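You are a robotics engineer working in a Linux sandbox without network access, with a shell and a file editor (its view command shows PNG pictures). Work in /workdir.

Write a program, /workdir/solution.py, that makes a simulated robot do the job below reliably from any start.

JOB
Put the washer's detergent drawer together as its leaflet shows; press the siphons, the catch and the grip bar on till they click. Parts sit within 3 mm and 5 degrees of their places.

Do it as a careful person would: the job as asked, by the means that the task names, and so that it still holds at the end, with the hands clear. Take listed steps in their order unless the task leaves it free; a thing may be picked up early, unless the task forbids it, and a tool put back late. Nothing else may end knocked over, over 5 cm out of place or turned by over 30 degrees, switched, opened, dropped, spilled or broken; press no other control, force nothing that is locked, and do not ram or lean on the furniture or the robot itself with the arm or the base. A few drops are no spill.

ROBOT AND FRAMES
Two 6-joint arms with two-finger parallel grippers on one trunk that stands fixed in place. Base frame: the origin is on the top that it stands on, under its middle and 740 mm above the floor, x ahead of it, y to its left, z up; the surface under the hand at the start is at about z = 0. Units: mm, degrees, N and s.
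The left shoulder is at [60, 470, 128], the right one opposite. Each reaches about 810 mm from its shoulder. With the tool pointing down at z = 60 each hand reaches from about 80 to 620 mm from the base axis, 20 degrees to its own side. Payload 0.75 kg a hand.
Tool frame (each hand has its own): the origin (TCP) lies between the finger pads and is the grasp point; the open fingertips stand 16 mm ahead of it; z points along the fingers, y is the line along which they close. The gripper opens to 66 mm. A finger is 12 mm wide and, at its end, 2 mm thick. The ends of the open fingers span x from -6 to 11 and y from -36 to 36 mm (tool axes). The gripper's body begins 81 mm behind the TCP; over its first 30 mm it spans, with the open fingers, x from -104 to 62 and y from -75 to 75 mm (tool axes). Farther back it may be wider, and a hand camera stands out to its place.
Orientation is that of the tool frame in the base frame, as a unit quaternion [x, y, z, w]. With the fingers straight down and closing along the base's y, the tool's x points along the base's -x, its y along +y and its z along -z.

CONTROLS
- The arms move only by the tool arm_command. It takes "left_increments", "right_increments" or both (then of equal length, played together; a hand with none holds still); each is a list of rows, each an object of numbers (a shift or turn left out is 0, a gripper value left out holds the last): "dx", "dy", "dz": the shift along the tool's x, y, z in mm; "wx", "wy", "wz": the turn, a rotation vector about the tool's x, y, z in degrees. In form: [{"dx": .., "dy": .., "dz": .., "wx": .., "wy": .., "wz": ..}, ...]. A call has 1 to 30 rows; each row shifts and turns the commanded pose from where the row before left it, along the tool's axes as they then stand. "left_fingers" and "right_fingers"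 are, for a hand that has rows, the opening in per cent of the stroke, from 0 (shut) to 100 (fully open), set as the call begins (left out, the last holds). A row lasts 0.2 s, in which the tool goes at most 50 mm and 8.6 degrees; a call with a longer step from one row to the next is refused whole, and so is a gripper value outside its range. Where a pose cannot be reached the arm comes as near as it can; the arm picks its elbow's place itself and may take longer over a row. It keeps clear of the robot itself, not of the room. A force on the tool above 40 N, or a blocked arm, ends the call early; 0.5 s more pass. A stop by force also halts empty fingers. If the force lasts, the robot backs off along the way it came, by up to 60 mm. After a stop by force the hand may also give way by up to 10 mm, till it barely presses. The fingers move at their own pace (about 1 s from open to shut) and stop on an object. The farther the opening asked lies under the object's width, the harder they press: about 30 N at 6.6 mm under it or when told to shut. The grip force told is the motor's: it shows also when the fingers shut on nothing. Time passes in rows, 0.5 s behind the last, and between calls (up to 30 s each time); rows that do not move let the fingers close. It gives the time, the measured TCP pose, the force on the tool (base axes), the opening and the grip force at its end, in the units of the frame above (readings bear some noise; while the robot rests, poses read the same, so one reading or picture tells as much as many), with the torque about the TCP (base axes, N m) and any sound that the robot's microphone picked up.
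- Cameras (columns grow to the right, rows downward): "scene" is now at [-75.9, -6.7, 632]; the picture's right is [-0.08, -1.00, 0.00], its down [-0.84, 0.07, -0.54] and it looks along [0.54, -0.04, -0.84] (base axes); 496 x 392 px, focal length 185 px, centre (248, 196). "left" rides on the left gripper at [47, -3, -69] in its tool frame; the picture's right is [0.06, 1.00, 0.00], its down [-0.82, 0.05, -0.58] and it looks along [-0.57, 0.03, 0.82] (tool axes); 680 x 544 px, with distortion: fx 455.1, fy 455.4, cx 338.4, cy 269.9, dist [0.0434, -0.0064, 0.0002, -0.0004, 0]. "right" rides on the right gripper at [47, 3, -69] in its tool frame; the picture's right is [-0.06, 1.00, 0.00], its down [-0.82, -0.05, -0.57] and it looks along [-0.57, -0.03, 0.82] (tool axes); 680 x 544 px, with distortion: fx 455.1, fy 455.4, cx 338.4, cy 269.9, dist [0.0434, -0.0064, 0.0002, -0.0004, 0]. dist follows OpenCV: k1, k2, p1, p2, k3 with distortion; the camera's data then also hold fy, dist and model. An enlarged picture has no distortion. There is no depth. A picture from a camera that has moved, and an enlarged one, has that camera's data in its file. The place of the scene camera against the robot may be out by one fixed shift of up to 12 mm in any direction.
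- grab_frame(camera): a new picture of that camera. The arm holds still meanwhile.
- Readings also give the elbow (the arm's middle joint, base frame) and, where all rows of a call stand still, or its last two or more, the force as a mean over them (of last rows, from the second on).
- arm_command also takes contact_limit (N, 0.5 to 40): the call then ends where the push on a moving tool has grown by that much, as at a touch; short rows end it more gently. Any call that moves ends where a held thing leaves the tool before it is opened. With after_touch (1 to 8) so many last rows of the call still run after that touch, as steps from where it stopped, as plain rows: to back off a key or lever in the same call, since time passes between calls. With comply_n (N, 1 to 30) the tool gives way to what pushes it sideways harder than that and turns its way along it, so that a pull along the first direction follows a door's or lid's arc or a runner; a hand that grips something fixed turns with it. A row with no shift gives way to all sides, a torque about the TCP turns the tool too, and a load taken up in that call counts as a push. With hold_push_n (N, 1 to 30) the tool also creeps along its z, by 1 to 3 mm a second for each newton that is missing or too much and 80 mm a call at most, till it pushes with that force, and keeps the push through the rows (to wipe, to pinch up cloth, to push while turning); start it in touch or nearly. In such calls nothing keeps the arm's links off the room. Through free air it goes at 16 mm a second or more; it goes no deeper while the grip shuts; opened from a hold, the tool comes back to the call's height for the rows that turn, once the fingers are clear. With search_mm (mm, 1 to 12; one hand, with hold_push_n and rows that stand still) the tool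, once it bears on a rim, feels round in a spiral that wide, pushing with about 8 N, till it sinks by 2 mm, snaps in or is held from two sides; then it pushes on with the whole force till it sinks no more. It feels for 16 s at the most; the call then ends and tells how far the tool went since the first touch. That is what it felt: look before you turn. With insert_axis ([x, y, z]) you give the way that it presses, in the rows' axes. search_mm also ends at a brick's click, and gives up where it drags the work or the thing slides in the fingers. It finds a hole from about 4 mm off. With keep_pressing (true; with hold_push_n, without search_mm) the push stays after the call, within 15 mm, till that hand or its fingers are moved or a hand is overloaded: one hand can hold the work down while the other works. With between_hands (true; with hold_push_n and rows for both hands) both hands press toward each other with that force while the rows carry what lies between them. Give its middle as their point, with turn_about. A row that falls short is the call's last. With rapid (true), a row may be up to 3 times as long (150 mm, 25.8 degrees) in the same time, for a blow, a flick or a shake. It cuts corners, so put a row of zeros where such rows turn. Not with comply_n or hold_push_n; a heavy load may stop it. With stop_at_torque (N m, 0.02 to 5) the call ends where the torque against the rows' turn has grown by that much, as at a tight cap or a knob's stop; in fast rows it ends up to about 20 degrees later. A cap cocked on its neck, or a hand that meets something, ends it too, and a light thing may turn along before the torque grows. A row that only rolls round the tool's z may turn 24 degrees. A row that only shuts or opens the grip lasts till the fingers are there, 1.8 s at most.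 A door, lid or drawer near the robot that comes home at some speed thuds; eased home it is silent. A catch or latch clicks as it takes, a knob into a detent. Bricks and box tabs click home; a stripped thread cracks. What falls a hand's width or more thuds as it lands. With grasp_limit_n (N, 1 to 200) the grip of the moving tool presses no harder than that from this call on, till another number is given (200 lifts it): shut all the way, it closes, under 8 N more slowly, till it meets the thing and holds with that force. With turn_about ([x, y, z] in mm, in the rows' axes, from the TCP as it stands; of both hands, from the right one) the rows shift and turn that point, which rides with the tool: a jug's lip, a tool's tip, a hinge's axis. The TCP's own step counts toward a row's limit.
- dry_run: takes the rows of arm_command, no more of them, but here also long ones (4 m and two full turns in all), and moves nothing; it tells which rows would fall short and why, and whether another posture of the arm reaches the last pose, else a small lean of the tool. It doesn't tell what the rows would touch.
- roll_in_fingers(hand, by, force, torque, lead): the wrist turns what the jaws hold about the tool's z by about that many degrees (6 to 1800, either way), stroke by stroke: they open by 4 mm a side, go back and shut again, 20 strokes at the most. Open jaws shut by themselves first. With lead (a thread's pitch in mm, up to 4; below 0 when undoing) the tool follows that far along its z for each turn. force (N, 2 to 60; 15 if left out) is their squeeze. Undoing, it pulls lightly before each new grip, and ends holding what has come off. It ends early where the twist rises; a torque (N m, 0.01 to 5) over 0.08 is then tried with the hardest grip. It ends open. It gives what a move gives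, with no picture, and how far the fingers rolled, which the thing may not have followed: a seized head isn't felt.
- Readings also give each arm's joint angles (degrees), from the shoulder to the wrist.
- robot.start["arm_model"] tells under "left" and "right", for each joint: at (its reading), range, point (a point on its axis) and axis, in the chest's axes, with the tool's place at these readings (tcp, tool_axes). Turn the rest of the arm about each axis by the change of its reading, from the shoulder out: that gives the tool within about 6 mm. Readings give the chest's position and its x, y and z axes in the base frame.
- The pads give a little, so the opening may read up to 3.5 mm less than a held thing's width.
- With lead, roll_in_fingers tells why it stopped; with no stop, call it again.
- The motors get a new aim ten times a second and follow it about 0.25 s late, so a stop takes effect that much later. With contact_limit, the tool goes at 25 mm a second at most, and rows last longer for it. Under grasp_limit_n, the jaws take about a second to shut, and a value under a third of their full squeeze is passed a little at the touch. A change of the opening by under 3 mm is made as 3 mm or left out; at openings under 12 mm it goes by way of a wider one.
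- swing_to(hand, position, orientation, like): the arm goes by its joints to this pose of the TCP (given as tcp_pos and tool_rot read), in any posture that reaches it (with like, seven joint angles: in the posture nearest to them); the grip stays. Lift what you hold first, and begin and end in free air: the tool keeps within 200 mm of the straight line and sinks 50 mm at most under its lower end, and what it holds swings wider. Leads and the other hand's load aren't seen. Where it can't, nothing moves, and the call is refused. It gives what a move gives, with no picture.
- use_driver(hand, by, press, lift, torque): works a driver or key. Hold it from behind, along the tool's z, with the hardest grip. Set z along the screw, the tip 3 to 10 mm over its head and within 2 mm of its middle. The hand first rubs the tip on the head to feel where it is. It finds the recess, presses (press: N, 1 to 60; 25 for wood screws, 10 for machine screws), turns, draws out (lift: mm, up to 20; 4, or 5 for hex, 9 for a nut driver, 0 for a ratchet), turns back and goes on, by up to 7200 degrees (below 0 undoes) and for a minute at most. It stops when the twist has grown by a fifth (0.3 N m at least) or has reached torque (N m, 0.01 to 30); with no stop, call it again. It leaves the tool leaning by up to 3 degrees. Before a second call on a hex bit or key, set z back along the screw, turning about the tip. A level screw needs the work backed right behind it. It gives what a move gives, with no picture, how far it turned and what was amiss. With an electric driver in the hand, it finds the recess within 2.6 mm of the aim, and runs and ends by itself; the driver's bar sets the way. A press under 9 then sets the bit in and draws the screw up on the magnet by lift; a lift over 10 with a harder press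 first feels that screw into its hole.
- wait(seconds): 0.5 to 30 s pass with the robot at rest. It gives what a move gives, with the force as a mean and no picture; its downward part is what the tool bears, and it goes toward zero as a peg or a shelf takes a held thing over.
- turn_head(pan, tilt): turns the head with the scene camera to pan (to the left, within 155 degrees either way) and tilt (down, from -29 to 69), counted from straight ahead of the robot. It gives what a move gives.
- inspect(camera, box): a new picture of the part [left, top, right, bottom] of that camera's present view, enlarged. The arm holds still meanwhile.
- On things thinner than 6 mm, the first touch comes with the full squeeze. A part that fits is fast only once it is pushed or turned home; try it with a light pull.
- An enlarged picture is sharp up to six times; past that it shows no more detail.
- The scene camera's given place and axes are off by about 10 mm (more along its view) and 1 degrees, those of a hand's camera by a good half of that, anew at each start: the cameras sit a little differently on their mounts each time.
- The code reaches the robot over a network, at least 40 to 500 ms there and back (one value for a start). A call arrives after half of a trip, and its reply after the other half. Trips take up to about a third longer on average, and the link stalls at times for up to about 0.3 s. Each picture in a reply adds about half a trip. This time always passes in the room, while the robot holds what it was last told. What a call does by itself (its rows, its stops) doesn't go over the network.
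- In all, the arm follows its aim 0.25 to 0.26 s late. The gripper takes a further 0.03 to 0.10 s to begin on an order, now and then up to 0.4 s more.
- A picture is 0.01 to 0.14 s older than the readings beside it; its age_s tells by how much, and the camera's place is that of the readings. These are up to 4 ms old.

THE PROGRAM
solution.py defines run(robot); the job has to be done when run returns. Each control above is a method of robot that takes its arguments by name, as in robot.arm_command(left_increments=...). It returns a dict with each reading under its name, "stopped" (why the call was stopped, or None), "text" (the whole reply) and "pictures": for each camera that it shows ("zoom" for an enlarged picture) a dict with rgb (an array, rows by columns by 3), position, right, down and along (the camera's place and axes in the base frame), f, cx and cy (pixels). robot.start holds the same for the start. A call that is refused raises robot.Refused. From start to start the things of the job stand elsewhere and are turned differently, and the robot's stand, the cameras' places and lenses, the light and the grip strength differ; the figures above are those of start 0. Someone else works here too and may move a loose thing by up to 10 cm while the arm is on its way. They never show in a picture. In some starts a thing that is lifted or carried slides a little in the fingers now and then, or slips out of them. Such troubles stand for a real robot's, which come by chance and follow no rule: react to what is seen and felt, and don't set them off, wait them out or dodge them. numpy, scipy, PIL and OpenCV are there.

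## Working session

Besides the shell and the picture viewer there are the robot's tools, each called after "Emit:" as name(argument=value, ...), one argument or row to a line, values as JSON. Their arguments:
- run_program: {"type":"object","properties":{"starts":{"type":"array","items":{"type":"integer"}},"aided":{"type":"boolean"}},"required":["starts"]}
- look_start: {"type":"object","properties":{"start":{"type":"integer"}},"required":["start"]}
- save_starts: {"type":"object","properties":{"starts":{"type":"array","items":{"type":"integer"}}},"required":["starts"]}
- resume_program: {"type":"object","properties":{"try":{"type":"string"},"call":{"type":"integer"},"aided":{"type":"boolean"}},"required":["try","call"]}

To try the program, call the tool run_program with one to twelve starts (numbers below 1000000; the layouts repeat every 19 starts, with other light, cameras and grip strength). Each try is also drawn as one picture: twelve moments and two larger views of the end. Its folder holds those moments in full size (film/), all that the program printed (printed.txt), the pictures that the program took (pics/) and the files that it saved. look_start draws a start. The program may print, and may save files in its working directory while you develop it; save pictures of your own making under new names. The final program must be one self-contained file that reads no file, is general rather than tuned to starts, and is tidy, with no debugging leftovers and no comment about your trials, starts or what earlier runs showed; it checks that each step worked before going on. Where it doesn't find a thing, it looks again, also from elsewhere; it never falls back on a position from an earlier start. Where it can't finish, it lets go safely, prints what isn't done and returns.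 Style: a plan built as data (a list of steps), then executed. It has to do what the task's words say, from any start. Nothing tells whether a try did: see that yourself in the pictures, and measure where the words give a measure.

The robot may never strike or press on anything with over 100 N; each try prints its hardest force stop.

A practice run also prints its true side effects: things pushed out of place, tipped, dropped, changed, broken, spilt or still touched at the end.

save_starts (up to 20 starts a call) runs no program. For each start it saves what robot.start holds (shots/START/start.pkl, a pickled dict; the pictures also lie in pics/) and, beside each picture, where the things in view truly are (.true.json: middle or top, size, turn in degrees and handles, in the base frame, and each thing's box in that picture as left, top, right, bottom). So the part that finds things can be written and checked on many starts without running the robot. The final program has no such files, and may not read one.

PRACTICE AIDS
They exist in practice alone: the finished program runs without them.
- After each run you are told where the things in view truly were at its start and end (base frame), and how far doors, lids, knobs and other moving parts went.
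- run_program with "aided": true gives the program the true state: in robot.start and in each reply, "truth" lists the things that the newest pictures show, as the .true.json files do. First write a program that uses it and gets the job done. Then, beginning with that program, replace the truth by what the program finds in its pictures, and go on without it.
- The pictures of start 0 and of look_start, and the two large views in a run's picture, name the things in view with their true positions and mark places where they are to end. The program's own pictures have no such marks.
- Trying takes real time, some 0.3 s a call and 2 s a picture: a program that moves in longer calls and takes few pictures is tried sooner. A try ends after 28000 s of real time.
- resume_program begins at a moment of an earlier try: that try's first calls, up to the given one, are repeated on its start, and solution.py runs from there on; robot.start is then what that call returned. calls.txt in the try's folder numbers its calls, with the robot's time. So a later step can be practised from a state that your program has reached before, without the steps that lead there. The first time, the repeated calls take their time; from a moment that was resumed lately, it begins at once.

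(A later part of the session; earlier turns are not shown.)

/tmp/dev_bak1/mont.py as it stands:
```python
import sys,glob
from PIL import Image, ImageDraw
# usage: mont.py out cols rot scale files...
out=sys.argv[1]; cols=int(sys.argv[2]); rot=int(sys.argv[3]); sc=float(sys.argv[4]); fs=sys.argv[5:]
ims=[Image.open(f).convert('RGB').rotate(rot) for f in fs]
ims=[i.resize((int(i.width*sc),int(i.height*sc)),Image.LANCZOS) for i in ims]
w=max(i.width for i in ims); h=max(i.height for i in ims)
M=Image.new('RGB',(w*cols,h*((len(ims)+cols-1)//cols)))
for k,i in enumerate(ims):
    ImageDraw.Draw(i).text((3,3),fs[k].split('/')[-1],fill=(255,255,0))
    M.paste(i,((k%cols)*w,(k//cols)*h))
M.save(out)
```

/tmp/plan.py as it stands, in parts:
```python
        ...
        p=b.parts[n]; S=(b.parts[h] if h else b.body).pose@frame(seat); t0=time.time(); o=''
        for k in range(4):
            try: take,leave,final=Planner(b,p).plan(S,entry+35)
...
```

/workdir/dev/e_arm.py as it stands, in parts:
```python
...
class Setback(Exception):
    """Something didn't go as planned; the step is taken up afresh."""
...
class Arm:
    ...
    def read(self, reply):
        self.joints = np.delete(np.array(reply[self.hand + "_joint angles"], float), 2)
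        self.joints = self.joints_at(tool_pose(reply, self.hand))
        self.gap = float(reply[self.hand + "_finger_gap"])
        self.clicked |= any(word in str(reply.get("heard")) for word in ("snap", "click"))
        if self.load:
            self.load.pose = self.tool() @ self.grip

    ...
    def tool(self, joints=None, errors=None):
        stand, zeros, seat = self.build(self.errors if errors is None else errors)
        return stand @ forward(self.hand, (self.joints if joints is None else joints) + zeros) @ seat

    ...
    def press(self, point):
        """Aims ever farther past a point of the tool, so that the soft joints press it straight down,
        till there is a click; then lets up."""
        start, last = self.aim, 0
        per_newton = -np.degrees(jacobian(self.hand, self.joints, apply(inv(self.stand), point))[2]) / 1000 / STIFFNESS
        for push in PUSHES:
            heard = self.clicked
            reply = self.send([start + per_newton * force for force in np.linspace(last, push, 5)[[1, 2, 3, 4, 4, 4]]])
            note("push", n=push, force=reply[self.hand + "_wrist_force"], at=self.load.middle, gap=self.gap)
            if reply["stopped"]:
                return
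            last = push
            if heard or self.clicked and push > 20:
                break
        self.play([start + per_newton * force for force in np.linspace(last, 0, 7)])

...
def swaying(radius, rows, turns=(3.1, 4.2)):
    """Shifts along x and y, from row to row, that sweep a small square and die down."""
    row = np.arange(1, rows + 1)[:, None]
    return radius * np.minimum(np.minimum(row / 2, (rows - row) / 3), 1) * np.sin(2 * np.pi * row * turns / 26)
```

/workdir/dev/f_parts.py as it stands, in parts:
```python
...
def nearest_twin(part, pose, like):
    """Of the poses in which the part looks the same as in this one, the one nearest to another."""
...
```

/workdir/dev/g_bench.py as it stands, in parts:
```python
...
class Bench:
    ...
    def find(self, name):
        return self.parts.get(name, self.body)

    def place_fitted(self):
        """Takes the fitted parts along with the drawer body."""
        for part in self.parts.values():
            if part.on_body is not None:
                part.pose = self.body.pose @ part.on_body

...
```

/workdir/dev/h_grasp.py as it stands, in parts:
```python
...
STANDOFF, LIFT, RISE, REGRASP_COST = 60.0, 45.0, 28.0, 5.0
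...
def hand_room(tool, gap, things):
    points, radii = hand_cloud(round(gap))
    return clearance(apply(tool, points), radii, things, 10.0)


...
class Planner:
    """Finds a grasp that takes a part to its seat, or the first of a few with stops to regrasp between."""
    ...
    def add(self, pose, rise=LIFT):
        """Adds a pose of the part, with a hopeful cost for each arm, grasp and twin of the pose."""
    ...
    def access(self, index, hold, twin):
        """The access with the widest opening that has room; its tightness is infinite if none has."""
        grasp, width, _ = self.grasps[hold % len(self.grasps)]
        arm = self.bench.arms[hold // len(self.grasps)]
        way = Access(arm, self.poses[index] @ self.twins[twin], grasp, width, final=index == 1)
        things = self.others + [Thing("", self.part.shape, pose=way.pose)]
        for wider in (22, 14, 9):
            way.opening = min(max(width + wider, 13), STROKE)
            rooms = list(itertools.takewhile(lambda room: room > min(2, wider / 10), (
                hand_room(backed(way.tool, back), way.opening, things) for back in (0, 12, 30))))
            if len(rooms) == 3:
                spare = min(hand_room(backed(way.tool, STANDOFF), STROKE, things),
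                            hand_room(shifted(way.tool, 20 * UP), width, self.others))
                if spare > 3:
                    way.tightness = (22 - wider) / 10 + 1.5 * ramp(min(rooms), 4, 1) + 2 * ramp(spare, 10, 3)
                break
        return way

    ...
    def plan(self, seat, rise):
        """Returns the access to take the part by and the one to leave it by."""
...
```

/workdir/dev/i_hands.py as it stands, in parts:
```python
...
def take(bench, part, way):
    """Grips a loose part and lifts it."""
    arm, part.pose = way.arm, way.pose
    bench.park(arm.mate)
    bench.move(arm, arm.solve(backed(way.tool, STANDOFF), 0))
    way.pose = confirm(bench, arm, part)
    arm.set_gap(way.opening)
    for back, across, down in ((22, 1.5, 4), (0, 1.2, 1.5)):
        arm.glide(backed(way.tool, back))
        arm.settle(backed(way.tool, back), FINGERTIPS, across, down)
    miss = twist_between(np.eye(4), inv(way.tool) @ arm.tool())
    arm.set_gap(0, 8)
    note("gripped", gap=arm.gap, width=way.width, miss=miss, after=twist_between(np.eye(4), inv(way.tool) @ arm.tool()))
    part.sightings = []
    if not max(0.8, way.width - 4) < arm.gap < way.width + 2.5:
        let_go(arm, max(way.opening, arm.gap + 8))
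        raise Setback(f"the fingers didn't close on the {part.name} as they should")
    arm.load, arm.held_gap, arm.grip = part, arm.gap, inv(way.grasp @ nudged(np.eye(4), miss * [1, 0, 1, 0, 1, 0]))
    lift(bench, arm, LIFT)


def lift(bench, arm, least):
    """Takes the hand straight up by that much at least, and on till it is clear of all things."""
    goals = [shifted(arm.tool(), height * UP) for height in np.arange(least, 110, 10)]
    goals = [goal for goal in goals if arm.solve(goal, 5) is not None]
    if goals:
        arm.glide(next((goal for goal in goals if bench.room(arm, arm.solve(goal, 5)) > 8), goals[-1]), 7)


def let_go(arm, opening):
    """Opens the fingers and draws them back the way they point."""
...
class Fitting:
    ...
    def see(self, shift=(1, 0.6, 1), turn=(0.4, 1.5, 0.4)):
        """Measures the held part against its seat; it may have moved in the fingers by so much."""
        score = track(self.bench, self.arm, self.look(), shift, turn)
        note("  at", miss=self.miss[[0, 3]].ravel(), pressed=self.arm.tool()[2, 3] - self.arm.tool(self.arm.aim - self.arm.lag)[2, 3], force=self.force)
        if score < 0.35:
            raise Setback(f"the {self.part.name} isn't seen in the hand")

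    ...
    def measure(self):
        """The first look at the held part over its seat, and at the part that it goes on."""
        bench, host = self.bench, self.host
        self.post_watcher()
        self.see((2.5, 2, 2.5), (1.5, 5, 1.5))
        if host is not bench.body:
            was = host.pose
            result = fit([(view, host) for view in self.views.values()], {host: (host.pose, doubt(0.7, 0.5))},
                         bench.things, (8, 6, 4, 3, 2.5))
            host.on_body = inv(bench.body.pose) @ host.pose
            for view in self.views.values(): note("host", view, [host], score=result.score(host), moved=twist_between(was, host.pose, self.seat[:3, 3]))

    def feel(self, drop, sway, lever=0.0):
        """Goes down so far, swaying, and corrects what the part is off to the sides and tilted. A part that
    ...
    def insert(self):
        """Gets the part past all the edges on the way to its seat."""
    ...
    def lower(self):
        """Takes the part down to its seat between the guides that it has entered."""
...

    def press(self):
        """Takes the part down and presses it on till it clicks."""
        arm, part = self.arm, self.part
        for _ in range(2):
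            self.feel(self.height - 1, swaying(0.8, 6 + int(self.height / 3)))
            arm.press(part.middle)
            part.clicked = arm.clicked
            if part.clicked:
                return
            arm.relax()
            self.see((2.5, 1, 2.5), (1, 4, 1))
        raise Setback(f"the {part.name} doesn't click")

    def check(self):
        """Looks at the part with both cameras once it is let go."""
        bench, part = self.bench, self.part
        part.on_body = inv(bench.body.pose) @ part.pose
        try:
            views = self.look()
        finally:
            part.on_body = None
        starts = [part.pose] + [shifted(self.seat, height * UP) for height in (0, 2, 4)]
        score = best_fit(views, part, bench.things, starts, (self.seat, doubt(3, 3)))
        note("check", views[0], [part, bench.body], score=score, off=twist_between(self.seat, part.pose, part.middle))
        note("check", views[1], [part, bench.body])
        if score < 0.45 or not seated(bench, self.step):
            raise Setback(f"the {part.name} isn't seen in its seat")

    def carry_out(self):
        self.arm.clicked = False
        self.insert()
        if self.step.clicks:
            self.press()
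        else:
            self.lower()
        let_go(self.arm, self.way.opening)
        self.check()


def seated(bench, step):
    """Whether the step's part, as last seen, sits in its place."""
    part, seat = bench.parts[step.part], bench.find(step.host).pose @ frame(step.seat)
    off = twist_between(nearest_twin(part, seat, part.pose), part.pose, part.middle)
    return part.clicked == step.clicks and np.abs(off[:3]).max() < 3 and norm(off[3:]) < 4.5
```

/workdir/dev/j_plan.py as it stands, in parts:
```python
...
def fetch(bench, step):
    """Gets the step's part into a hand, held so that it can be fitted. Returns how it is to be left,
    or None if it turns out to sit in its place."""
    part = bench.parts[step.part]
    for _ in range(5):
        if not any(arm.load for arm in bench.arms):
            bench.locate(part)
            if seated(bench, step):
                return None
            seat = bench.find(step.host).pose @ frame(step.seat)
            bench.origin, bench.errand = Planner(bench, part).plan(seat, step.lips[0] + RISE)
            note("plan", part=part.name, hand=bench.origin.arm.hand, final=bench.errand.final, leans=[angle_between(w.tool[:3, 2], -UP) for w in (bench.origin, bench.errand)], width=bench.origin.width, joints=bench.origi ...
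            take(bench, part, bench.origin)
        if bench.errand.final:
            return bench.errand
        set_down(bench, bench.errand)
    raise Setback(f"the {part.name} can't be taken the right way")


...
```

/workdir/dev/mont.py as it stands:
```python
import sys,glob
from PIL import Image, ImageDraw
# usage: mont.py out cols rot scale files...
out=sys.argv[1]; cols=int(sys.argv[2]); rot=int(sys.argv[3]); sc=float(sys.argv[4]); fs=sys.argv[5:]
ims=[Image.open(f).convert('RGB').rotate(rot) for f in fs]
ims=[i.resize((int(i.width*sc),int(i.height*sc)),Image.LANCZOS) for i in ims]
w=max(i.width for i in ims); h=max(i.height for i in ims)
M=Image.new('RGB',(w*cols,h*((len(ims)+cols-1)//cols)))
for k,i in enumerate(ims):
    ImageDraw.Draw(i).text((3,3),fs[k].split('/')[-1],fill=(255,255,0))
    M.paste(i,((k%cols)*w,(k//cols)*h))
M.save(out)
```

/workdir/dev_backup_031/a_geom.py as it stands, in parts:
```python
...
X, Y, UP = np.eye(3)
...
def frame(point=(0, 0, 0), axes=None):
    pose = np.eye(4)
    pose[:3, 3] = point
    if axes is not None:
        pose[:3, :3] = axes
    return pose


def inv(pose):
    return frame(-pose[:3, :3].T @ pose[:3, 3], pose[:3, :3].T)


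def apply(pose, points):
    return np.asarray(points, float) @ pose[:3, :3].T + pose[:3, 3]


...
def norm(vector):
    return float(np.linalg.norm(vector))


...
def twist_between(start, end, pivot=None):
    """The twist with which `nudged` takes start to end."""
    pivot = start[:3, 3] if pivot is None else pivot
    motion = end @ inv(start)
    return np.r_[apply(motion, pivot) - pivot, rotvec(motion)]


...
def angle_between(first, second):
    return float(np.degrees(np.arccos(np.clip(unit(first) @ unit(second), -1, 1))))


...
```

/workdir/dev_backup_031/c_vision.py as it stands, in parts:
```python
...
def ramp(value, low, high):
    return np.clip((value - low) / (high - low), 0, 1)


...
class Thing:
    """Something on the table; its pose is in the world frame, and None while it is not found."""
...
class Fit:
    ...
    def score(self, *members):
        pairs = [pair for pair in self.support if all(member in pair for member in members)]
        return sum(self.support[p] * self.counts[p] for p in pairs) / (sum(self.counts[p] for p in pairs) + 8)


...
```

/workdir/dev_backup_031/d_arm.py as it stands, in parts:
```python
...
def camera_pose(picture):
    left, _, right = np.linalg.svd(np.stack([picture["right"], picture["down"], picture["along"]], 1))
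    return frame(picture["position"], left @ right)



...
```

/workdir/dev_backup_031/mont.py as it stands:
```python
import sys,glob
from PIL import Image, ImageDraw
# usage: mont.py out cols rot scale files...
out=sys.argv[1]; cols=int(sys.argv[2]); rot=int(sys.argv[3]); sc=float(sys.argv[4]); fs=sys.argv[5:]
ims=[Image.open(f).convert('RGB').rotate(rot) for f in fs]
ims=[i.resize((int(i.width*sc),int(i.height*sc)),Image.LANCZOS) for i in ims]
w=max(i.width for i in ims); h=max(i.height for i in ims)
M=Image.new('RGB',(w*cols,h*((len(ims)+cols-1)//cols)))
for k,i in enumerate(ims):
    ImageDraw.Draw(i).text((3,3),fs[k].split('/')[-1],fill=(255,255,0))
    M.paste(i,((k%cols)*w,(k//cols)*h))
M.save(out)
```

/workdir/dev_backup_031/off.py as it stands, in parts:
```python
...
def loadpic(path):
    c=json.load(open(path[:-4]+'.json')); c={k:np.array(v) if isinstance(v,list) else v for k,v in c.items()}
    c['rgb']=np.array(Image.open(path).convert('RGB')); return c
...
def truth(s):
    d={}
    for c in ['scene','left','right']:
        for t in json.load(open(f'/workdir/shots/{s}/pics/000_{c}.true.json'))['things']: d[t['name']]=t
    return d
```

```bash
cd /workdir; ls runs/032_start1 | head -40; python3 dev/mont.py /tmp/m.png 2 0 1 runs/032_start1/v17[6-9]*.jpg
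```

```text
calls.txt
ck_held_bleach_siphon_348.pkl
ck_held_bleach_siphon_386.pkl
ck_held_bleach_siphon_427.pkl
ck_held_bleach_siphon_467.pkl
ck_held_bleach_siphon_509.pkl
ck_held_bleach_siphon_547.pkl
dev.txt
film
film.png
log.pkl
pics
printed.txt
solution.py
v158_track.jpg
v159_track.jpg
v160_check.jpg
v161_check.jpg
v162_fix.jpg
v163_locate.jpg
v164_fix.jpg
v165_locate.jpg
v166_fix.jpg
v167_pregrasp.jpg
v168_track.jpg
v169_track.jpg
v170_host.jpg
v171_host.jpg
v172_track.jpg
v173_track.jpg
v174_track.jpg
v175_track.jpg
v176_track.jpg
v177_track.jpg
v178_track.jpg
v179_track.jpg
v180_track.jpg
v181_track.jpg
v182_host.jpg
v183_host.jpg
```

View /tmp/m.png

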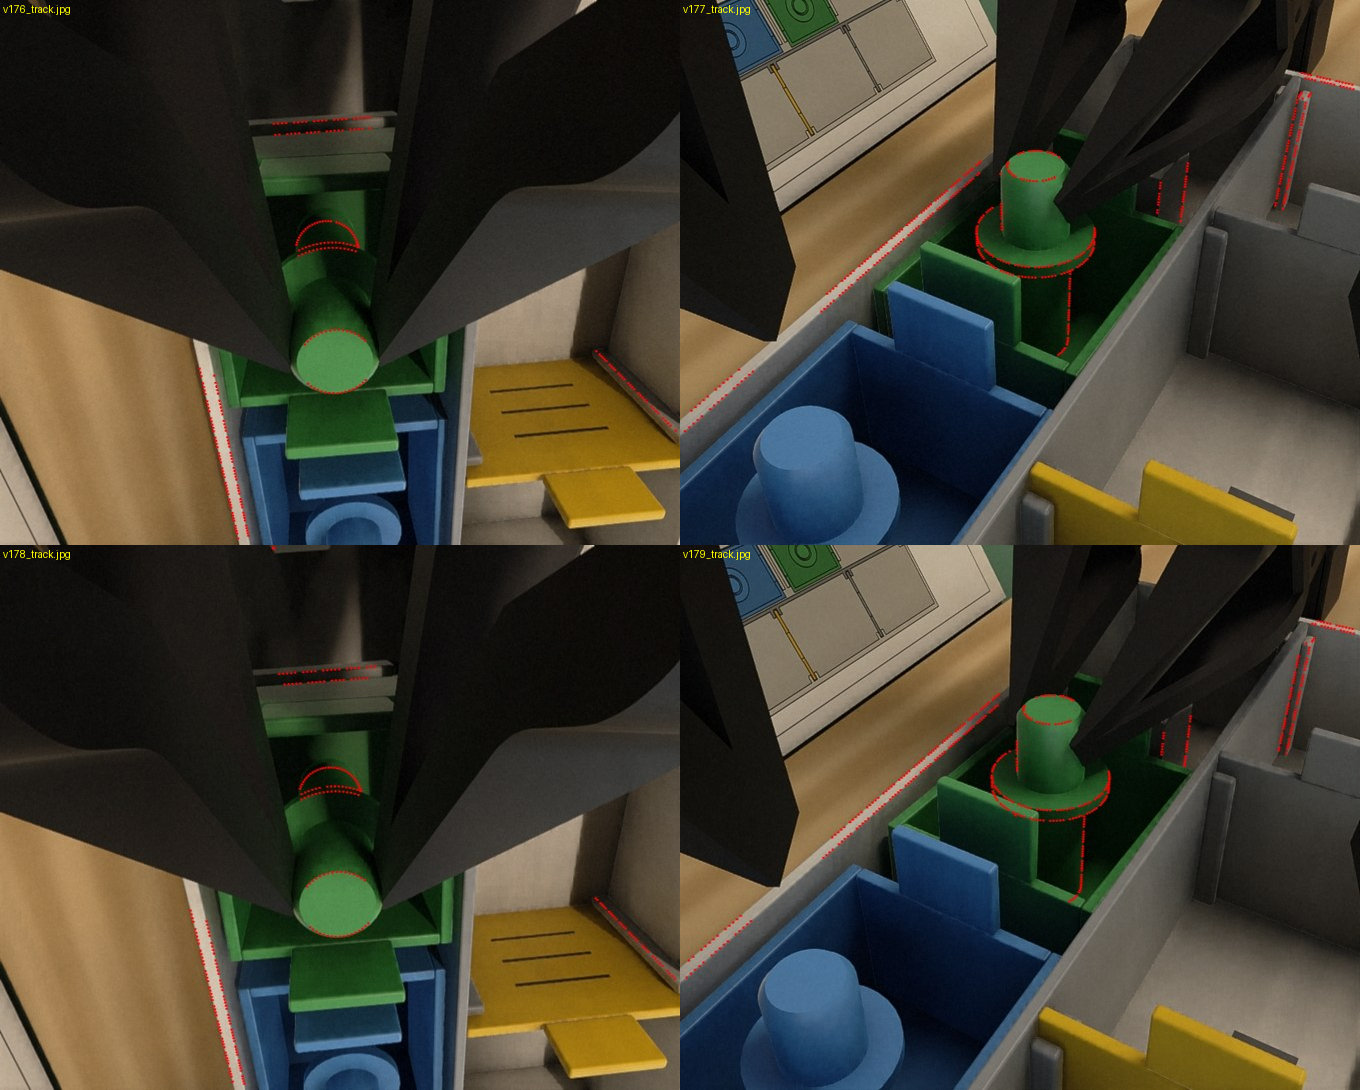

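```bash
cd /workdir; python3 - <<'EOF'
def sub(path, old, new, count=1):
    s = open(path).read()
    assert old in s, (path, old)
    open(path, 'w').write(s.replace(old, new, count))
H='dev/h_grasp.py'
sub(H, """        things = self.others + [Thing("", self.part.shape, pose=way.pose)]
        for wider in (22, 14, 9):
""", """        things, shut = self.others + [Thing("", self.part.shape, pose=way.pose)], hand_room(way.tool, width, self.others)
        for wider in (22, 14, 9) * (shut > 0.9):
""")
sub(H, "1.5 * ramp(min(rooms), 4, 1)", "1.5 * ramp(min(shut, *rooms), 4, 1)")
E='dev/e_arm.py'
sub(E, """            if heard or self.clicked and push > 20:
""", """            if heard or self.clicked and push > 20 or norm(reply[self.hand + "_wrist_force"]) > 36:
""")
I='dev/i_hands.py'
sub(I, '''    """Grips a loose part and lifts it."""''', '''    """Grips a loose part."""''')
sub(I, "    lift(bench, arm, LIFT)\n\n\ndef lift", "\n\ndef lift")
sub(I, """            host.on_body = inv(bench.body.pose) @ host.pose
""", """            if result.score(host) > 0.45:
                host.on_body = inv(bench.body.pose) @ host.pose
            bench.place_fitted()
""")
s=open(I).read()
a=s.index('    def press(self):'); b=s.index('    def check(self):')
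s=s[:a]+'''    def press(self):
        """Takes the part down and presses it on till it clicks."""
        self.feel(self.height - 1, swaying(0.8, 6 + int(self.height / 3)))
        self.arm.press(self.part.middle)
        self.part.clicked = self.arm.clicked
        if not self.part.clicked:
            self.see((2.5, 1, 2.5), (1, 4, 1))
            if engaged(self.bench, self.step):
                let_go(self.arm, self.way.opening)
            raise Setback(f"the {self.part.name} doesn't click")

'''+s[b:]
a=s.index('    def carry_out(self):')
s=s[:a]+'''    def carry_out(self):
        self.arm.clicked = self.part.clicked = False
        if engaged(self.bench, self.step):
            self.measure()
        else:
            self.insert()
        if self.step.clicks:
            self.press()
        else:
            self.lower()
        let_go(self.arm, self.way.opening)
        self.check()


def misfit(bench, step):
    """The twist by which the step's part, as last seen, is off its seat."""
    part, seat = bench.parts[step.part], bench.find(step.host).pose @ frame(step.seat)
    return twist_between(nearest_twin(part, seat, part.pose), part.pose, part.middle)


def engaged(bench, step):
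    """Whether the part is past all the edges on the way to its seat."""
    off = misfit(bench, step)
    return norm(off[:2]) < 4 and off[2] < step.lips[-1] - 2 and norm(off[3:]) < 8


def seated(bench, step):
    off = misfit(bench, step)
    return bench.parts[step.part].clicked == step.clicks and np.abs(off[:3]).max() < 3 and norm(off[3:]) < 4.5
'''
open(I,'w').write(s)
J='dev/j_plan.py'
sub(J, """            take(bench, part, bench.origin)
""", """            take(bench, part, bench.origin)
            if not engaged(bench, step):
                lift(bench, bench.origin.arm, LIFT)
""")
s=open('/tmp/plan.py').read()
s=s.replace("(0,0,6),54","(0,0,8.2),30").replace("(35,-85,36),16","(35,-85,36),12").replace("try: take,leave,final=Planner(b,p).plan(S,entry+35)","try: take,leave=Planner(b,p).plan(S,entry+RISE); final=leave.final")
open('/tmp/plan.py','w').write(s)
EOF
cp /tmp/plan.py dev/plan_test.txt; (python3 /tmp/plan.py "range(0,10)" 0 > /tmp/p1.txt &  python3 /tmp/plan.py "range(10,19)" 0 > /tmp/p2.txt; wait); cat /tmp/p1.txt /tmp/p2.txt | cut -d'|' -f1,4-
```

```text
Traceback (most recent call last):
  File "/tmp/plan.py", line 26, in <module>
    try: take,leave=Planner(b,p).plan(S,entry+RISE); final=leave.final
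                    ~~~~~~~~~~~~~~~~~^^^^^^^^^^^^^^
  File "/workdir/dev/h_grasp.py", line 132, in plan
    self.checked[link] = self.access(*link)
                         ~~~~~~~~~~~^^^^^^^
  File "/workdir/dev/h_grasp.py", line 77, in access
    for wider in (22, 14, 9) * (shut > 0.9):
                 ~~~~~~~~~~~~^~~~~~~~~~~~~~
TypeError: can't multiply sequence by non-int of type 'numpy.bool'
Traceback (most recent call last):
  File "/tmp/plan.py", line 26, in <module>
    try: take,leave=Planner(b,p).plan(S,entry+RISE); final=leave.final
                    ~~~~~~~~~~~~~~~~~^^^^^^^^^^^^^^
  File "/workdir/dev/h_grasp.py", line 132, in plan
    self.checked[link] = self.access(*link)
                         ~~~~~~~~~~~^^^^^^^
  File "/workdir/dev/h_grasp.py", line 77, in access
    for wider in (22, 14, 9) * (shut > 0.9):
                 ~~~~~~~~~~~~^~~~~~~~~~~~~~
TypeError: can't multiply sequence by non-int of type 'numpy.bool'
```

```bash
cd /workdir; sed -i 's/for wider in (22, 14, 9) \* (shut > 0.9):/for wider in (22, 14, 9) if shut > 0.9 else ():/' dev/h_grasp.py;  (python3 /tmp/plan.py "range(0,10)" 0 > /tmp/p1.txt &  python3 /tmp/plan.py "range(10,19)" 0 > /tmp/p2.txt; wait); cat /tmp/p1.txt /tmp/p2.txt | cut -d'|' -f1,4-
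```

```text
0 lodi l30/30(0,0) | socu r40/40(0,0) | blcu r30/30(0,0) | sosi r30/50(0,1) | blsi r50/30(0,0) | reca r50/40(1,0) | frpa l10/10(0,0) | grba l10/10(0,0)
1 lodi l30/30(0,0) | socu r50/50(0,0) | blcu r30/30(0,0) | sosi r30/50(0,1) | blsi r23/12(0,0) r50/30(0,0) | reca r50/40(1,0) | frpa l0/0(0,0) | grba FAIL
2 lodi l30/30(0,0) | socu r40/40(0,0) | blcu r30/30(0,0) | sosi r40/40(0,0) | blsi r50/30(0,0) | reca r10/10(0,0) r50/40(1,0) 3s | frpa l10/10(0,0) | grba l10/10(0,0)
3 lodi r20/20(0,0) | socu r30/30(0,0) | blcu r10/10(0,0) | sosi r10/20(1,0) r40/40(0,0) | blsi r51/30(0,0) | reca FAIL | frpa l10/10(0,0) | grba l10/10(0,0)
4 lodi l30/30(0,0) | socu r40/40(0,0) | blcu r30/30(0,0) | sosi r41/40(1,0) | blsi r20/20(0,0) r50/30(0,0) | reca r30/60(1,0) r50/40(1,0) 2s | frpa l0/0(0,0) | grba l10/10(0,0)
5 lodi l30/30(0,0) | socu r50/50(0,0) | blcu r30/30(0,0) | sosi r40/40(0,0) | blsi r51/30(0,0) | reca r50/40(1,0) | frpa l10/10(0,0) | grba l10/10(0,0)
6 lodi l30/30(0,0) | socu r50/50(0,0) | blcu r30/30(0,0) | sosi r30/50(0,1) | blsi r41/40(0,0) | reca r0/0(1,0) r50/40(1,0) 3s | frpa l0/0(0,0) | grba l10/10(0,0)
7 lodi l20/20(0,0) | socu r30/30(0,0) | blcu r20/20(0,0) | sosi r14/34(0,0) r41/40(0,0) | blsi r40/40(0,0) | reca r50/40(1,0) | frpa l0/0(0,0) | grba l10/10(0,0)
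8 lodi l20/20(0,0) | socu r30/30(0,0) | blcu r20/20(0,0) | sosi r41/40(0,0) | blsi r23/12(0,0) r50/30(0,0) | reca r50/40(1,0) | frpa l10/10(0,0) | grba l10/10(0,0)
9 lodi l30/30(0,0) | socu r50/50(0,0) | blcu r30/30(0,0) | sosi r40/40(0,0) | blsi r51/30(0,0) | reca r10/10(0,0) r50/40(1,0) 3s | frpa l10/10(0,0) | grba l10/10(0,0)
10 lodi l30/30(0,0) | socu r50/50(0,0) | blcu r30/30(0,0) | sosi r40/40(0,0) | blsi r51/30(0,0) | reca l0/0(2,0) r50/40(1,0) 4s | frpa l10/10(0,0) | grba l10/10(0,0)
11 lodi l30/30(0,0) | socu r50/50(0,0) | blcu r30/30(0,0) | sosi r40/40(0,0) | blsi r0/0(0,0) r50/30(0,0) | reca r40/50(0,1) | frpa l10/10(0,0) | grba l10/10(0,0)
12 lodi l30/30(0,0) | socu r40/40(0,0) | blcu r30/30(0,0) | sosi r40/40(0,0) | blsi r51/30(0,0) | reca r0/0(1,0) r50/40(1,0) 3s | frpa l10/10(0,0) | grba l10/10(0,0)
13 lodi l30/30(0,0) | socu r30/30(0,0) | blcu r30/30(0,0) | sosi r41/40(1,0) | blsi r51/30(0,0) | reca l10/10(0,0) r50/40(1,0) 3s | frpa l10/10(0,0) | grba l10/10(0,0)
14 lodi l30/30(0,0) | socu r50/50(0,0) | blcu r30/30(0,0) | sosi r40/40(0,0) | blsi r40/40(0,0) | reca r10/10(0,0) r50/40(1,0) 4s | frpa l10/10(0,0) | grba l10/10(0,0)
15 lodi l30/30(0,0) | socu r30/30(0,0) | blcu r30/30(0,0) | sosi r40/40(0,0) | blsi r23/12(0,0) r50/30(0,0) | reca r40/50(3,0) | frpa FAIL | grba l10/10(0,0)
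16 lodi r20/20(0,0) | socu r30/30(0,0) | blcu r10/10(0,0) | sosi r40/50(1,1) | blsi r40/50(0,2) | reca r50/40(1,0) | frpa l10/10(0,0) | grba l10/10(0,0)
17 lodi l30/30(0,0) | socu r40/40(0,0) | blcu r30/30(0,0) | sosi r40/40(0,0) | blsi r40/40(0,0) | reca r40/50(0,1) | frpa l10/10(0,0) | grba l10/10(0,0)
18 lodi l30/30(0,0) | socu r40/40(0,0) | blcu r30/30(0,0) | sosi r40/40(0,0) | blsi r40/50(2,1) | reca r50/40(1,0) | frpa FAIL | grba l10/10(0,0)
```

```bash
cd /workdir; cat > /tmp/dbg.py <<'EOF'
import sys
s_, name = int(sys.argv[1]), sys.argv[2]
sys.argv = ['', '[%d]' % s_, '0']
src = open('/tmp/plan.py').read().replace("for k in range(4):", """if n==NAME:
            P=Planner(b,p); P.add(p.pose); P.add(S,entry+RISE); print(p.pose, p.middle)
            for i in (0,1):
                c=P.costs[i]; ok=np.argwhere(np.isfinite(c)); print('pose',i,'finite',len(ok))
                for hold,tw in ok[:60]:
                    w=P.access(i,hold,tw); print('  ',w.arm.hand,hold,tw,'lean %.0f'%angle_between(w.tool[:3,2],-UP),'w',w.width,'cost %.1f'%c[hold,tw],w.tightness,{t.name:round(min(hand_room(w.tool,g,[t]) for g in (w.width,w.width+9)),1) for t in P.others if min(hand_room(w.tool,g,[t]) for g in (w.width,w.width+9))<3})
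        for k in range(4):""")
NAME=name
exec(src)
EOF
python3 /tmp/dbg.py 1 "grip bar" | head -50;  python3 /tmp/dbg.py 3 "release catch" | head -90
```

```text
[[  0.97   0.24  -0.   166.  ]
 [ -0.24   0.97  -0.   291.  ]
 [  0.     0.     1.     0.  ]
 [  0.     0.     0.     1.  ]] [166.  291.    7.5]
pose 0 finite 24
   left 4 0 lean 30 w 16 cost 1.7 inf {'board': np.float64(-2.4), 'table': np.float64(1.3)}
   left 5 0 lean 30 w 16 cost 2.2 inf {'board': np.float64(-1.7)}
   left 6 0 lean 30 w 16 cost 0.8 inf {'board': np.float64(-1.6), 'table': np.float64(2.9)}
   left 7 0 lean 30 w 16 cost 1.3 inf {'board': np.float64(-0.9)}
   left 10 0 lean 20 w 16 cost 0.1 inf {'board': np.float64(-0.5)}
   left 11 0 lean 20 w 16 cost 0.6 inf {'board': np.float64(-1.2)}
   left 12 1 lean 10 w 16 cost 1.7 inf {'board': np.float64(-1.4), 'leaflet': np.float64(-23.0), 'table': np.float64(2.2)}
   left 13 1 lean 10 w 16 cost 2.2 inf {'board': np.float64(-1.0), 'leaflet': np.float64(-23.6)}
   left 14 0 lean 10 w 16 cost 0.0 inf {'board': np.float64(-1.0), 'leaflet': np.float64(-16.5)}
   left 15 0 lean 10 w 16 cost 0.5 inf {'board': np.float64(-0.8), 'leaflet': np.float64(-15.3)}
   left 16 1 lean 0 w 16 cost 0.4 inf {'board': np.float64(-1.1), 'leaflet': np.float64(-26.9), 'table': np.float64(2.9)}
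   left 17 1 lean 0 w 16 cost 0.9 inf {'board': np.float64(-0.7), 'leaflet': np.float64(-26.9)}
   left 18 0 lean 0 w 16 cost 0.4 inf {'board': np.float64(-1.1), 'leaflet': np.float64(-26.9), 'table': np.float64(2.9)}
   left 19 0 lean 0 w 16 cost 0.9 inf {'board': np.float64(-0.7), 'leaflet': np.float64(-26.9)}
   left 20 1 lean 10 w 16 cost 0.0 inf {'board': np.float64(-1.0), 'leaflet': np.float64(-16.5)}
   left 21 1 lean 10 w 16 cost 0.5 inf {'board': np.float64(-0.8), 'leaflet': np.float64(-15.3)}
   left 22 0 lean 10 w 16 cost 1.7 inf {'board': np.float64(-1.4), 'leaflet': np.float64(-23.0), 'table': np.float64(2.2)}
   left 23 0 lean 10 w 16 cost 2.2 inf {'board': np.float64(-1.0), 'leaflet': np.float64(-23.6)}
   left 24 1 lean 20 w 16 cost 0.1 inf {'board': np.float64(-0.5)}
   left 25 1 lean 20 w 16 cost 0.6 inf {'board': np.float64(-1.2)}
   left 28 1 lean 30 w 16 cost 0.8 inf {'board': np.float64(-1.6), 'table': np.float64(2.9)}
   left 29 1 lean 30 w 16 cost 1.3 inf {'board': np.float64(-0.9)}
   left 30 1 lean 30 w 16 cost 1.7 inf {'board': np.float64(-2.4), 'table': np.float64(1.3)}
   left 31 1 lean 30 w 16 cost 2.2 inf {'board': np.float64(-1.7)}
pose 1 finite 56
   left 0 0 lean 40 w 16 cost 0.5 1.1928301769235548 {'front panel': np.float64(1.6)}
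   left 1 0 lean 40 w 16 cost 1.0 0.5143439772502292 {'front panel': np.float64(3.0)}
   left 2 0 lean 40 w 16 cost 0.5 0.5923655732577127 {'front panel': np.float64(2.8)}
   left 3 0 lean 40 w 16 cost 1.0 0.0 {}
   left 4 0 lean 30 w 16 cost 0.3 1.159779793407165 {'front panel': np.float64(1.7)}
   left 5 0 lean 30 w 16 cost 0.8 0.38170576002452816 {}
   left 6 0 lean 30 w 16 cost 0.3 0.4405990542702787 {}
   left 7 0 lean 30 w 16 cost 0.8 0.0 {}
   left 8 0 lean 20 w 16 cost 0.1 1.024994219739547 {'front panel': np.float64(2.0)}
   left 8 1 lean 20 w 16 cost 0.7 1.024994219739547 {'front panel': np.float64(2.0)}
   left 9 0 lean 20 w 16 cost 0.6 0.15853021465951578 {}
   left 9 1 lean 20 w 16 cost 1.2 0.15853021465951578 {}
   left 10 0 lean 20 w 16 cost 0.1 0.3092268531999447 {}
   left 10 1 lean 20 w 16 cost 0.8 0.3092268531999447 {}
   left 11 0 lean 20 w 16 cost 0.6 0.0 {}
   left 11 1 lean 20 w 16 cost 1.4 0.0 {}
   left 12 0 lean 10 w 16 cost 0.0 0.7807229385835759 {'front panel': np.float64(2.4)}
   left 12 1 lean 10 w 16 cost 0.0 0.7807229385835759 {'front panel': np.float64(2.4)}
   left 13 0 lean 10 w 16 cost 0.5 0.0 {}
   left 13 1 lean 10 w 16 cost 0.5 0.0 {}
[[   0.      0.95   -0.32 -175.15]
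 [  -0.      0.32    0.95   74.48]
 [   1.      0.      0.      9.  ]
 [   0.      0.      0.      1.  ]] [-179.   86.    9.]
pose 0 finite 113
   left 52 0 lean 30 w 32 cost 1.2 inf {'board': np.float64(-4.8), 'table': np.float64(0.6)}
   left 53 0 lean 30 w 32 cost 1.9 inf {'board': np.float64(-4.8)}
   left 54 0 lean 30 w 32 cost 2.7 inf {'board': np.float64(-3.2)}
   left 55 0 lean 30 w 32 cost 3.4 inf {'board': np.float64(-0.6)}
   left 60 0 lean 20 w 32 cost 0.3 inf {'board': np.float64(-4.8), 'table': np.float64(0.8)}
   left 61 0 lean 20 w 32 cost 1.0 inf {'board': np.float64(-4.8)}
   left 62 0 lean 20 w 32 cost 1.8 inf {'board': np.float64(-2.5)}
   left 63 0 lean 20 w 32 cost 2.5 inf {'board': np.float64(0.3)}
   left 68 0 lean 10 w 32 cost 0.0 inf {'board': np.float64(-4.8), 'table': np.float64(0.7)}
   left 69 0 lean 10 w 32 cost 0.8 inf {'board': np.float64(-4.7)}
   left 70 0 lean 10 w 32 cost 1.5 inf {'board': np.float64(-2.4)}
   left 71 0 lean 10 w 32 cost 2.3 inf {'board': np.float64(0.5)}
   left 76 0 lean 0 w 32 cost 0.0 inf {'board': np.float64(-4.5), 'table': np.float64(0.5)}
   left 77 0 lean 0 w 32 cost 0.8 inf {'board': np.float64(-4.4)}
   left 78 0 lean 0 w 32 cost 1.5 inf {'board': np.float64(-2.5)}
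   left 79 0 lean 0 w 32 cost 2.3 inf {'board': np.float64(0.5)}
   left 84 0 lean 10 w 32 cost 0.0 inf {'board': np.float64(-4.8), 'table': np.float64(-0.3)}
   left 85 0 lean 10 w 32 cost 0.8 inf {'board': np.float64(-4.8), 'table': np.float64(2.7)}
   left 86 0 lean 10 w 32 cost 1.5 inf {'board': np.float64(-3.4)}
   left 87 0 lean 10 w 32 cost 2.3 inf {'board': np.float64(-0.4)}
   left 152 0 lean 0 w 23 cost 2.2 inf {'board': np.float64(-4.4)}
   left 153 0 lean 0 w 23 cost 3.0 inf {'board': np.float64(-2.6)}
   left 156 0 lean 15 w 23 cost 2.4 inf {'board': np.float64(-4.7), 'table': np.float64(2.3)}
   left 157 0 lean 15 w 23 cost 2.0 inf {'board': np.float64(-3.8)}
   left 178 1 lean 0 w 24 cost 1.5 inf {'board': np.float64(-4.4)}
   left 179 1 lean 0 w 24 cost 2.3 inf {'board': np.float64(-2.4)}
   left 180 1 lean 0 w 24 cost 3.0 inf {'board': np.float64(0.4)}
   left 181 1 lean 0 w 24 cost 1.5 inf {'board': np.float64(-4.2)}
   left 182 1 lean 0 w 24 cost 2.3 inf {'board': np.float64(-2.6)}
   left 183 1 lean 0 w 24 cost 3.0 inf {'board': np.float64(0.4)}
   left 184 1 lean 30 w 24 cost 1.8 inf {'board': np.float64(-4.8)}
   left 185 1 lean 30 w 24 cost 2.5 inf {'board': np.float64(-3.2)}
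   left 186 1 lean 30 w 24 cost 3.3 inf {'board': np.float64(-0.6)}
   left 187 1 lean 30 w 24 cost 1.8 inf {'board': np.float64(-4.7), 'drawer body': np.float64(-6.8), 'table': np.float64(1.7)}
   left 188 1 lean 30 w 24 cost 2.5 inf {'board': np.float64(-4.7), 'drawer body': np.float64(-5.7)}
   left 189 1 lean 30 w 24 cost 3.3 inf {'board': np.float64(-2.1), 'drawer body': np.float64(-6.1)}
   left 190 1 lean 60 w 24 cost 2.6 inf {'board': np.float64(-10.5), 'drawer body': np.float64(-8.9), 'liquid flap': np.float64(-5.5), 'table': np.float64(-1.5)}
   left 191 1 lean 60 w 24 cost 3.3 inf {'board': np.float64(-9.0), 'drawer body': np.float64(-9.0), 'liquid flap': np.float64(-7.9), 'table': np.float64(0.0)}
   left 192 1 lean 60 w 24 cost 4.0 inf {'board': np.float64(-8.5), 'drawer body': np.float64(-8.9), 'liquid flap': np.float64(-7.9), 'table': np.float64(1.5)}
   left 205 0 lean 60 w 24 cost 2.5 inf {'board': np.float64(-4.6), 'table': np.float64(-1.5), 'camera pole': np.float64(-48.6)}
   left 206 0 lean 60 w 24 cost 3.3 inf {'board': np.float64(-3.1), 'table': np.float64(0.0), 'camera pole': np.float64(-50.0)}
   left 207 0 lean 60 w 24 cost 4.0 inf {'board': np.float64(-1.6), 'table': np.float64(1.5), 'camera pole': np.float64(-49.2)}
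   left 208 0 lean 30 w 24 cost 1.8 inf {'board': np.float64(-4.6), 'table': np.float64(1.7), 'camera pole': np.float64(-12.3)}
   left 209 0 lean 30 w 24 cost 2.5 inf {'board': np.float64(-3.6), 'camera pole': np.float64(-13.8)}
   left 210 0 lean 30 w 24 cost 3.3 inf {'board': np.float64(-1.0), 'camera pole': np.float64(-15.2)}
   left 211 0 lean 30 w 24 cost 1.8 inf {'board': np.float64(-4.4)}
   left 212 0 lean 30 w 24 cost 2.5 inf {'board': np.float64(-2.6)}
   left 213 0 lean 30 w 24 cost 3.3 inf {'board': np.float64(0.0)}
   right 278 0 lean 10 w 32 cost 1.7 inf {'board': np.float64(-4.8), 'table': np.float64(-0.3)}
   right 279 0 lean 10 w 32 cost 2.5 inf {'board': np.float64(-4.8), 'table': np.float64(2.7)}
   right 280 0 lean 10 w 32 cost 3.2 inf {'board': np.float64(-3.4)}
   right 281 0 lean 10 w 32 cost 4.0 inf {'board': np.float64(-0.4)}
   right 282 0 lean 10 w 32 cost 1.9 inf {'board': np.float64(-4.8), 'table': np.float64(0.7)}
   right 283 0 lean 10 w 32 cost 2.7 inf {'board': np.float64(-4.7)}
   right 284 0 lean 10 w 32 cost 3.5 inf {'board': np.float64(-2.4)}
   right 285 0 lean 10 w 32 cost 4.3 inf {'board': np.float64(0.5)}
   right 286 0 lean 0 w 32 cost 0.6 inf {'board': np.float64(-4.5), 'table': np.float64(0.5)}
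   right 287 0 lean 0 w 32 cost 1.3 inf {'board': np.float64(-4.4)}
   right 288 0 lean 0 w 32 cost 2.1 inf {'board': np.float64(-2.5)}
   right 289 0 lean 0 w 32 cost 2.9 inf {'board': np.float64(0.5)}
pose 1 finite 113
   left 108 1 lean 50 w 18 cost 3.2 inf {'softener cup': np.float64(-1.6), 'bleach cup': np.float64(-3.1)}
   left 109 1 lean 50 w 18 cost 3.9 inf {'softener cup': np.float64(0.1), 'bleach cup': np.float64(-1.5)}
   left 110 1 lean 50 w 18 cost 3.1 inf {'drawer body': np.float64(-3.6), 'long divider': np.float64(-3.0), 'liquid flap': np.float64(2.1), 'softener cup': np.float64(-7.7), 'softener siphon': np.float64(-6.2), 'bleach cup': np.float64(-0.2)}
   left 111 1 lean 50 w 18 cost 3.7 inf {'drawer body': np.float64(-3.6), 'long divider': np.float64(-3.0), 'softener cup': np.float64(-7.7), 'softener siphon': np.float64(-6.8), 'bleach cup': np.float64(0.3)}
   left 112 1 lean 60 w 18 cost 2.7 inf {'drawer body': np.float64(2.2), 'long divider': np.float64(2.5), 'softener cup': np.float64(-6.8), 'bleach cup': np.float64(-6.6), 'bleach siphon': np.float64(1.8)}
   left 113 1 lean 60 w 18 cost 3.4 inf {'softener cup': np.float64(-8.6), 'bleach cup': np.float64(-7.7)}
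   right 214 0 lean 0 w 32 cost 0.2 0.0 {}
   right 214 1 lean 0 w 32 cost 0.0 0.0 {}
   right 215 0 lean 0 w 32 cost 0.9 0.0 {}
   right 215 1 lean 0 w 32 cost 0.8 0.0 {}
   right 216 0 lean 0 w 32 cost 1.7 0.0 {}
   right 216 1 lean 0 w 32 cost 1.5 0.0 {}
   right 217 0 lean 0 w 32 cost 2.4 0.0 {}
   right 217 1 lean 0 w 32 cost 2.2 0.0 {}
   right 218 0 lean 0 w 32 cost 0.0 0.0 {}
   right 218 1 lean 0 w 32 cost 0.2 0.0 {}
   right 219 0 lean 0 w 32 cost 0.8 0.0 {}
   right 219 1 lean 0 w 32 cost 0.9 0.0 {}
   right 220 0 lean 0 w 32 cost 1.5 0.0 {}
   right 220 1 lean 0 w 32 cost 1.7 0.0 {}
   right 221 0 lean 0 w 32 cost 2.2 0.0 {}
   right 221 1 lean 0 w 32 cost 2.4 0.0 {}
   right 222 0 lean 10 w 32 cost 0.8 0.0 {}
   right 222 1 lean 10 w 32 cost 0.0 0.0 {}Traceback (most recent call last):
  File "/tmp/dbg.py", line 12, in <module>
    exec(src)
    ~~~~^^^^^
  File "<string>", line 37, in <module>
BrokenPipeError: [Errno 32] Broken pipe
Exception ignored on flushing sys.stdout:
BrokenPipeError: [Errno 32] Broken pipe
```

```bash
cd /workdir; python3 - <<'EOF'
exec(open('/workdir/dev/off.py').read())
for s in range(19):
    T=truth(s); c=T['detergent drawer board']['centre']; W=np.array([c[0]+10,c[1]-10,0])
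    print(s, ' | '.join('%s %s y%d t%d'%(n[:2]+n.split()[-1][:2], (np.array(T[n]['centre'])-W).astype(int), T[n]['yaw'], T[n]['tilt']) for n in ('front panel','grip bar','release catch','softener cup','bleach cup') if n in T))
EOF
ls runs | grep "start15\|start18"
```

```text
0 frpa [ 60 239  46] y-90 t0 | grba [ 30 287  17] y-104 t0 | reca [-156 -298   18] y58 t90 | socu [ -46 -392   39] y-58 t0 | blcu [  11 -258   39] y-94 t0
1 frpa [ 22 398  46] y93 t0 | grba [166 291  15] y-104 t10 | reca [ -66 -272   18] y178 t90 | socu [ 166 -363   38] y-173 t12 | blcu [  -5 -230   39] y-90 t0
2 frpa [ 43 262  46] y-72 t0 | grba [105 388  17] y158 t0 | reca [-214  -49    9] y-143 t90 | socu [ -32 -397   39] y151 t0 | blcu [  -5 -230   39] y-90 t0
3 frpa [ 33 269  46] y160 t0 | grba [  0 405  17] y-161 t0 | reca [-179   86   18] y35 t90 | socu [ 118 -291   39] y90 t0 | blcu [   1 -274   39] y177 t0
4 frpa [129 249  46] y1 t0 | grba [ 19 299  17] y21 t0 | reca [-209 -120   13] y-114 t180 | socu [ 170 -272   37] y-114 t11 | blcu [  -6 -258   39] y91 t0
5 frpa [ 67 416  46] y-137 t0 | grba [143 289  17] y155 t0 | reca [ -86 -282   18] y32 t90 | socu [  88 -269   39] y30 t0 | blcu [ -36 -413   36] y-2 t16
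6 frpa [101 330  46] y80 t0 | grba [ 14 395  17] y66 t0 | reca [-202 -115    9] y35 t90 | socu [ 128 -398   39] y-12 t0 | blcu [ -42 -252   39] y175 t0
7 frpa [-33 406  46] y107 t0 | socu [  85 -230   39] y-90 t0 | blcu [   3 -271   39] y-163 t0
8 frpa [147 294  46] y86 t0 | grba [  4 315  17] y36 t0 | socu [  85 -230   39] y-90 t0 | blcu [ -41 -271   39] y79 t0
9 frpa [ -3 352  46] y163 t0 | reca [-173 -187   17] y51 t79 | socu [ 142 -259   39] y162 t0 | blcu [ -19 -218   39] y89 t0
10 frpa [ 72 403  46] y-161 t0 | grba [-18 339  17] y-156 t0 | reca [-196   64    9] y-137 t90 | socu [ 170 -280   37] y33 t10 | blcu [ -25 -397   39] y-54 t0
11 frpa [ 60 239  46] y-90 t0 | grba [117 383  17] y136 t0 | reca [ -79 -326   18] y-2 t90 | socu [  82 -243   39] y20 t0 | blcu [  -5 -230   39] y-90 t0
12 frpa [ 87 262  46] y-91 t0 | grba [149 331  17] y124 t0 | reca [-195 -128   12] y26 t74 | socu [ -18 -414   36] y180 t16 | blcu [  -5 -230   39] y-90 t0
13 frpa [ 51 336  46] y-165 t0 | grba [-34 312  17] y-16 t0 | reca [-231   85    9] y-34 t90 | socu [ 119 -299   39] y131 t0 | blcu [ -48 -385   39] y90 t0
14 frpa [ 46 267  46] y-32 t0 | grba [ 38 408  17] y-46 t0 | reca [ -72 -218   18] y-108 t90 | socu [ 176 -291   37] y40 t9 | blcu [   2 -249   39] y76 t0
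15 frpa [ -1 466  13] y-103 t101 | grba [119 302  17] y71 t0 | reca [-209 -119    9] y144 t90 | socu [  85 -230   39] y-90 t0 | blcu [ -38 -241   39] y74 t0
16 frpa [ 31 288  46] y-93 t0 | grba [ 13 389  17] y162 t0 | reca [ -88 -337   18] y99 t90 | socu [  96 -244   39] y-65 t0 | blcu [  -5 -230   39] y-90 t0
17 frpa [152 270  46] y97 t0 | grba [ 73 356  17] y-104 t0 | reca [ -80 -317   18] y100 t90 | socu [  94 -240   39] y96 t0 | blcu [ -11 -262   39] y2 t0
18 frpa [206 320  11] y-102 t90 | grba [-17 352  17] y19 t0 | socu [ 118 -408   38] y-39 t11 | blcu [  96 -226   39] y-130 t0
009_start15
009_start18
```

```bash
cd /workdir; ls runs/009_start15/pics | head -60 | tr '\n' ' '; python3 - <<'EOF'
exec(open('/workdir/dev/off.py').read())
import glob
for s in (15,18):
    T=truth(s); c=np.array(T['front panel']['centre']); print(T['front panel'])
    best=[]
    for f in sorted(glob.glob(f'/workdir/runs/009_start{s}/pics/*.png')):
        try: p=loadpic(f[:-4])
        except Exception as e:
            p=loadpic(f)
        P=camera_pose(p); l=apply(inv(P),c)
        if l[2]>0:
            u=p['f']*l[:2]/l[2]
            if abs(u[0])<260 and abs(u[1])<200 and p['f']>300: best.append((round(l[2]),f,u.round()))
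    print(sorted(best,key=lambda b:b[0])[:5])
EOF
```

```text
000_left.json 000_left.png 000_right.json 000_right.png 000_scene.json 000_scene.png 005_zoom.json 005_zoom.png 008_zoom.json 008_zoom.png 012_zoom.json 012_zoom.png 016_zoom.json 016_zoom.png 020_zoom.json 020_zoom.png 024_zoom.json 024_zoom.png 027_zoom.json 027_zoom.png 031_zoom.json 031_zoom.png 035_zoom.json 035_zoom.png 040_zoom.json 040_zoom.png 044_zoom.json 044_zoom.png 048_zoom.json 048_zoom.png 051_zoom.json 051_zoom.png 055_zoom.json 055_zoom.png 059_zoom.json 059_zoom.png 062_zoom.json 062_zoom.png 067_zoom.json 067_zoom.png 071_zoom.json 071_zoom.png {'name': 'front panel', 'centre': [388.0, 466.0, 13.0], 'size': [21.0, 152.0, 74.0], 'yaw': -103.0, 'tilt': 101, 'foot_top_z': [-5.0, 30.0]}
[(351, '/workdir/runs/009_start15/pics/027_zoom.png', array([  34., -171.])), (410, '/workdir/runs/009_start15/pics/024_zoom.png', array([157., -48.])), (439, '/workdir/runs/009_start15/pics/031_zoom.png', array([126.,  73.]))]
{'name': 'front panel', 'centre': [595.0, 320.0, 11.0], 'size': [21.0, 152.0, 74.0], 'yaw': -102.0, 'tilt': 90, 'foot_top_z': [0.0, 21.0]}
[(424, '/workdir/runs/009_start18/pics/000_left.png', array([180., 106.])), (442, '/workdir/runs/009_start18/pics/030_zoom.png', array([-140.,   67.])), (464, '/workdir/runs/009_start18/pics/026_zoom.png', array([132.,  71.])), (500, '/workdir/runs/009_start18/pics/022_zoom.png', array([ -7., 130.])), (3770, '/workdir/runs/009_start18/pics/000_scene.png', array([-12.,  -6.]))]
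```

```bash
cd /workdir; python3 dev/mont.py /tmp/m.png 2 1 1 runs/009_start15/pics/02[47]_zoom.png runs/009_start18/pics/0{30,22}_zoom.png
```

```text
(no output)
```

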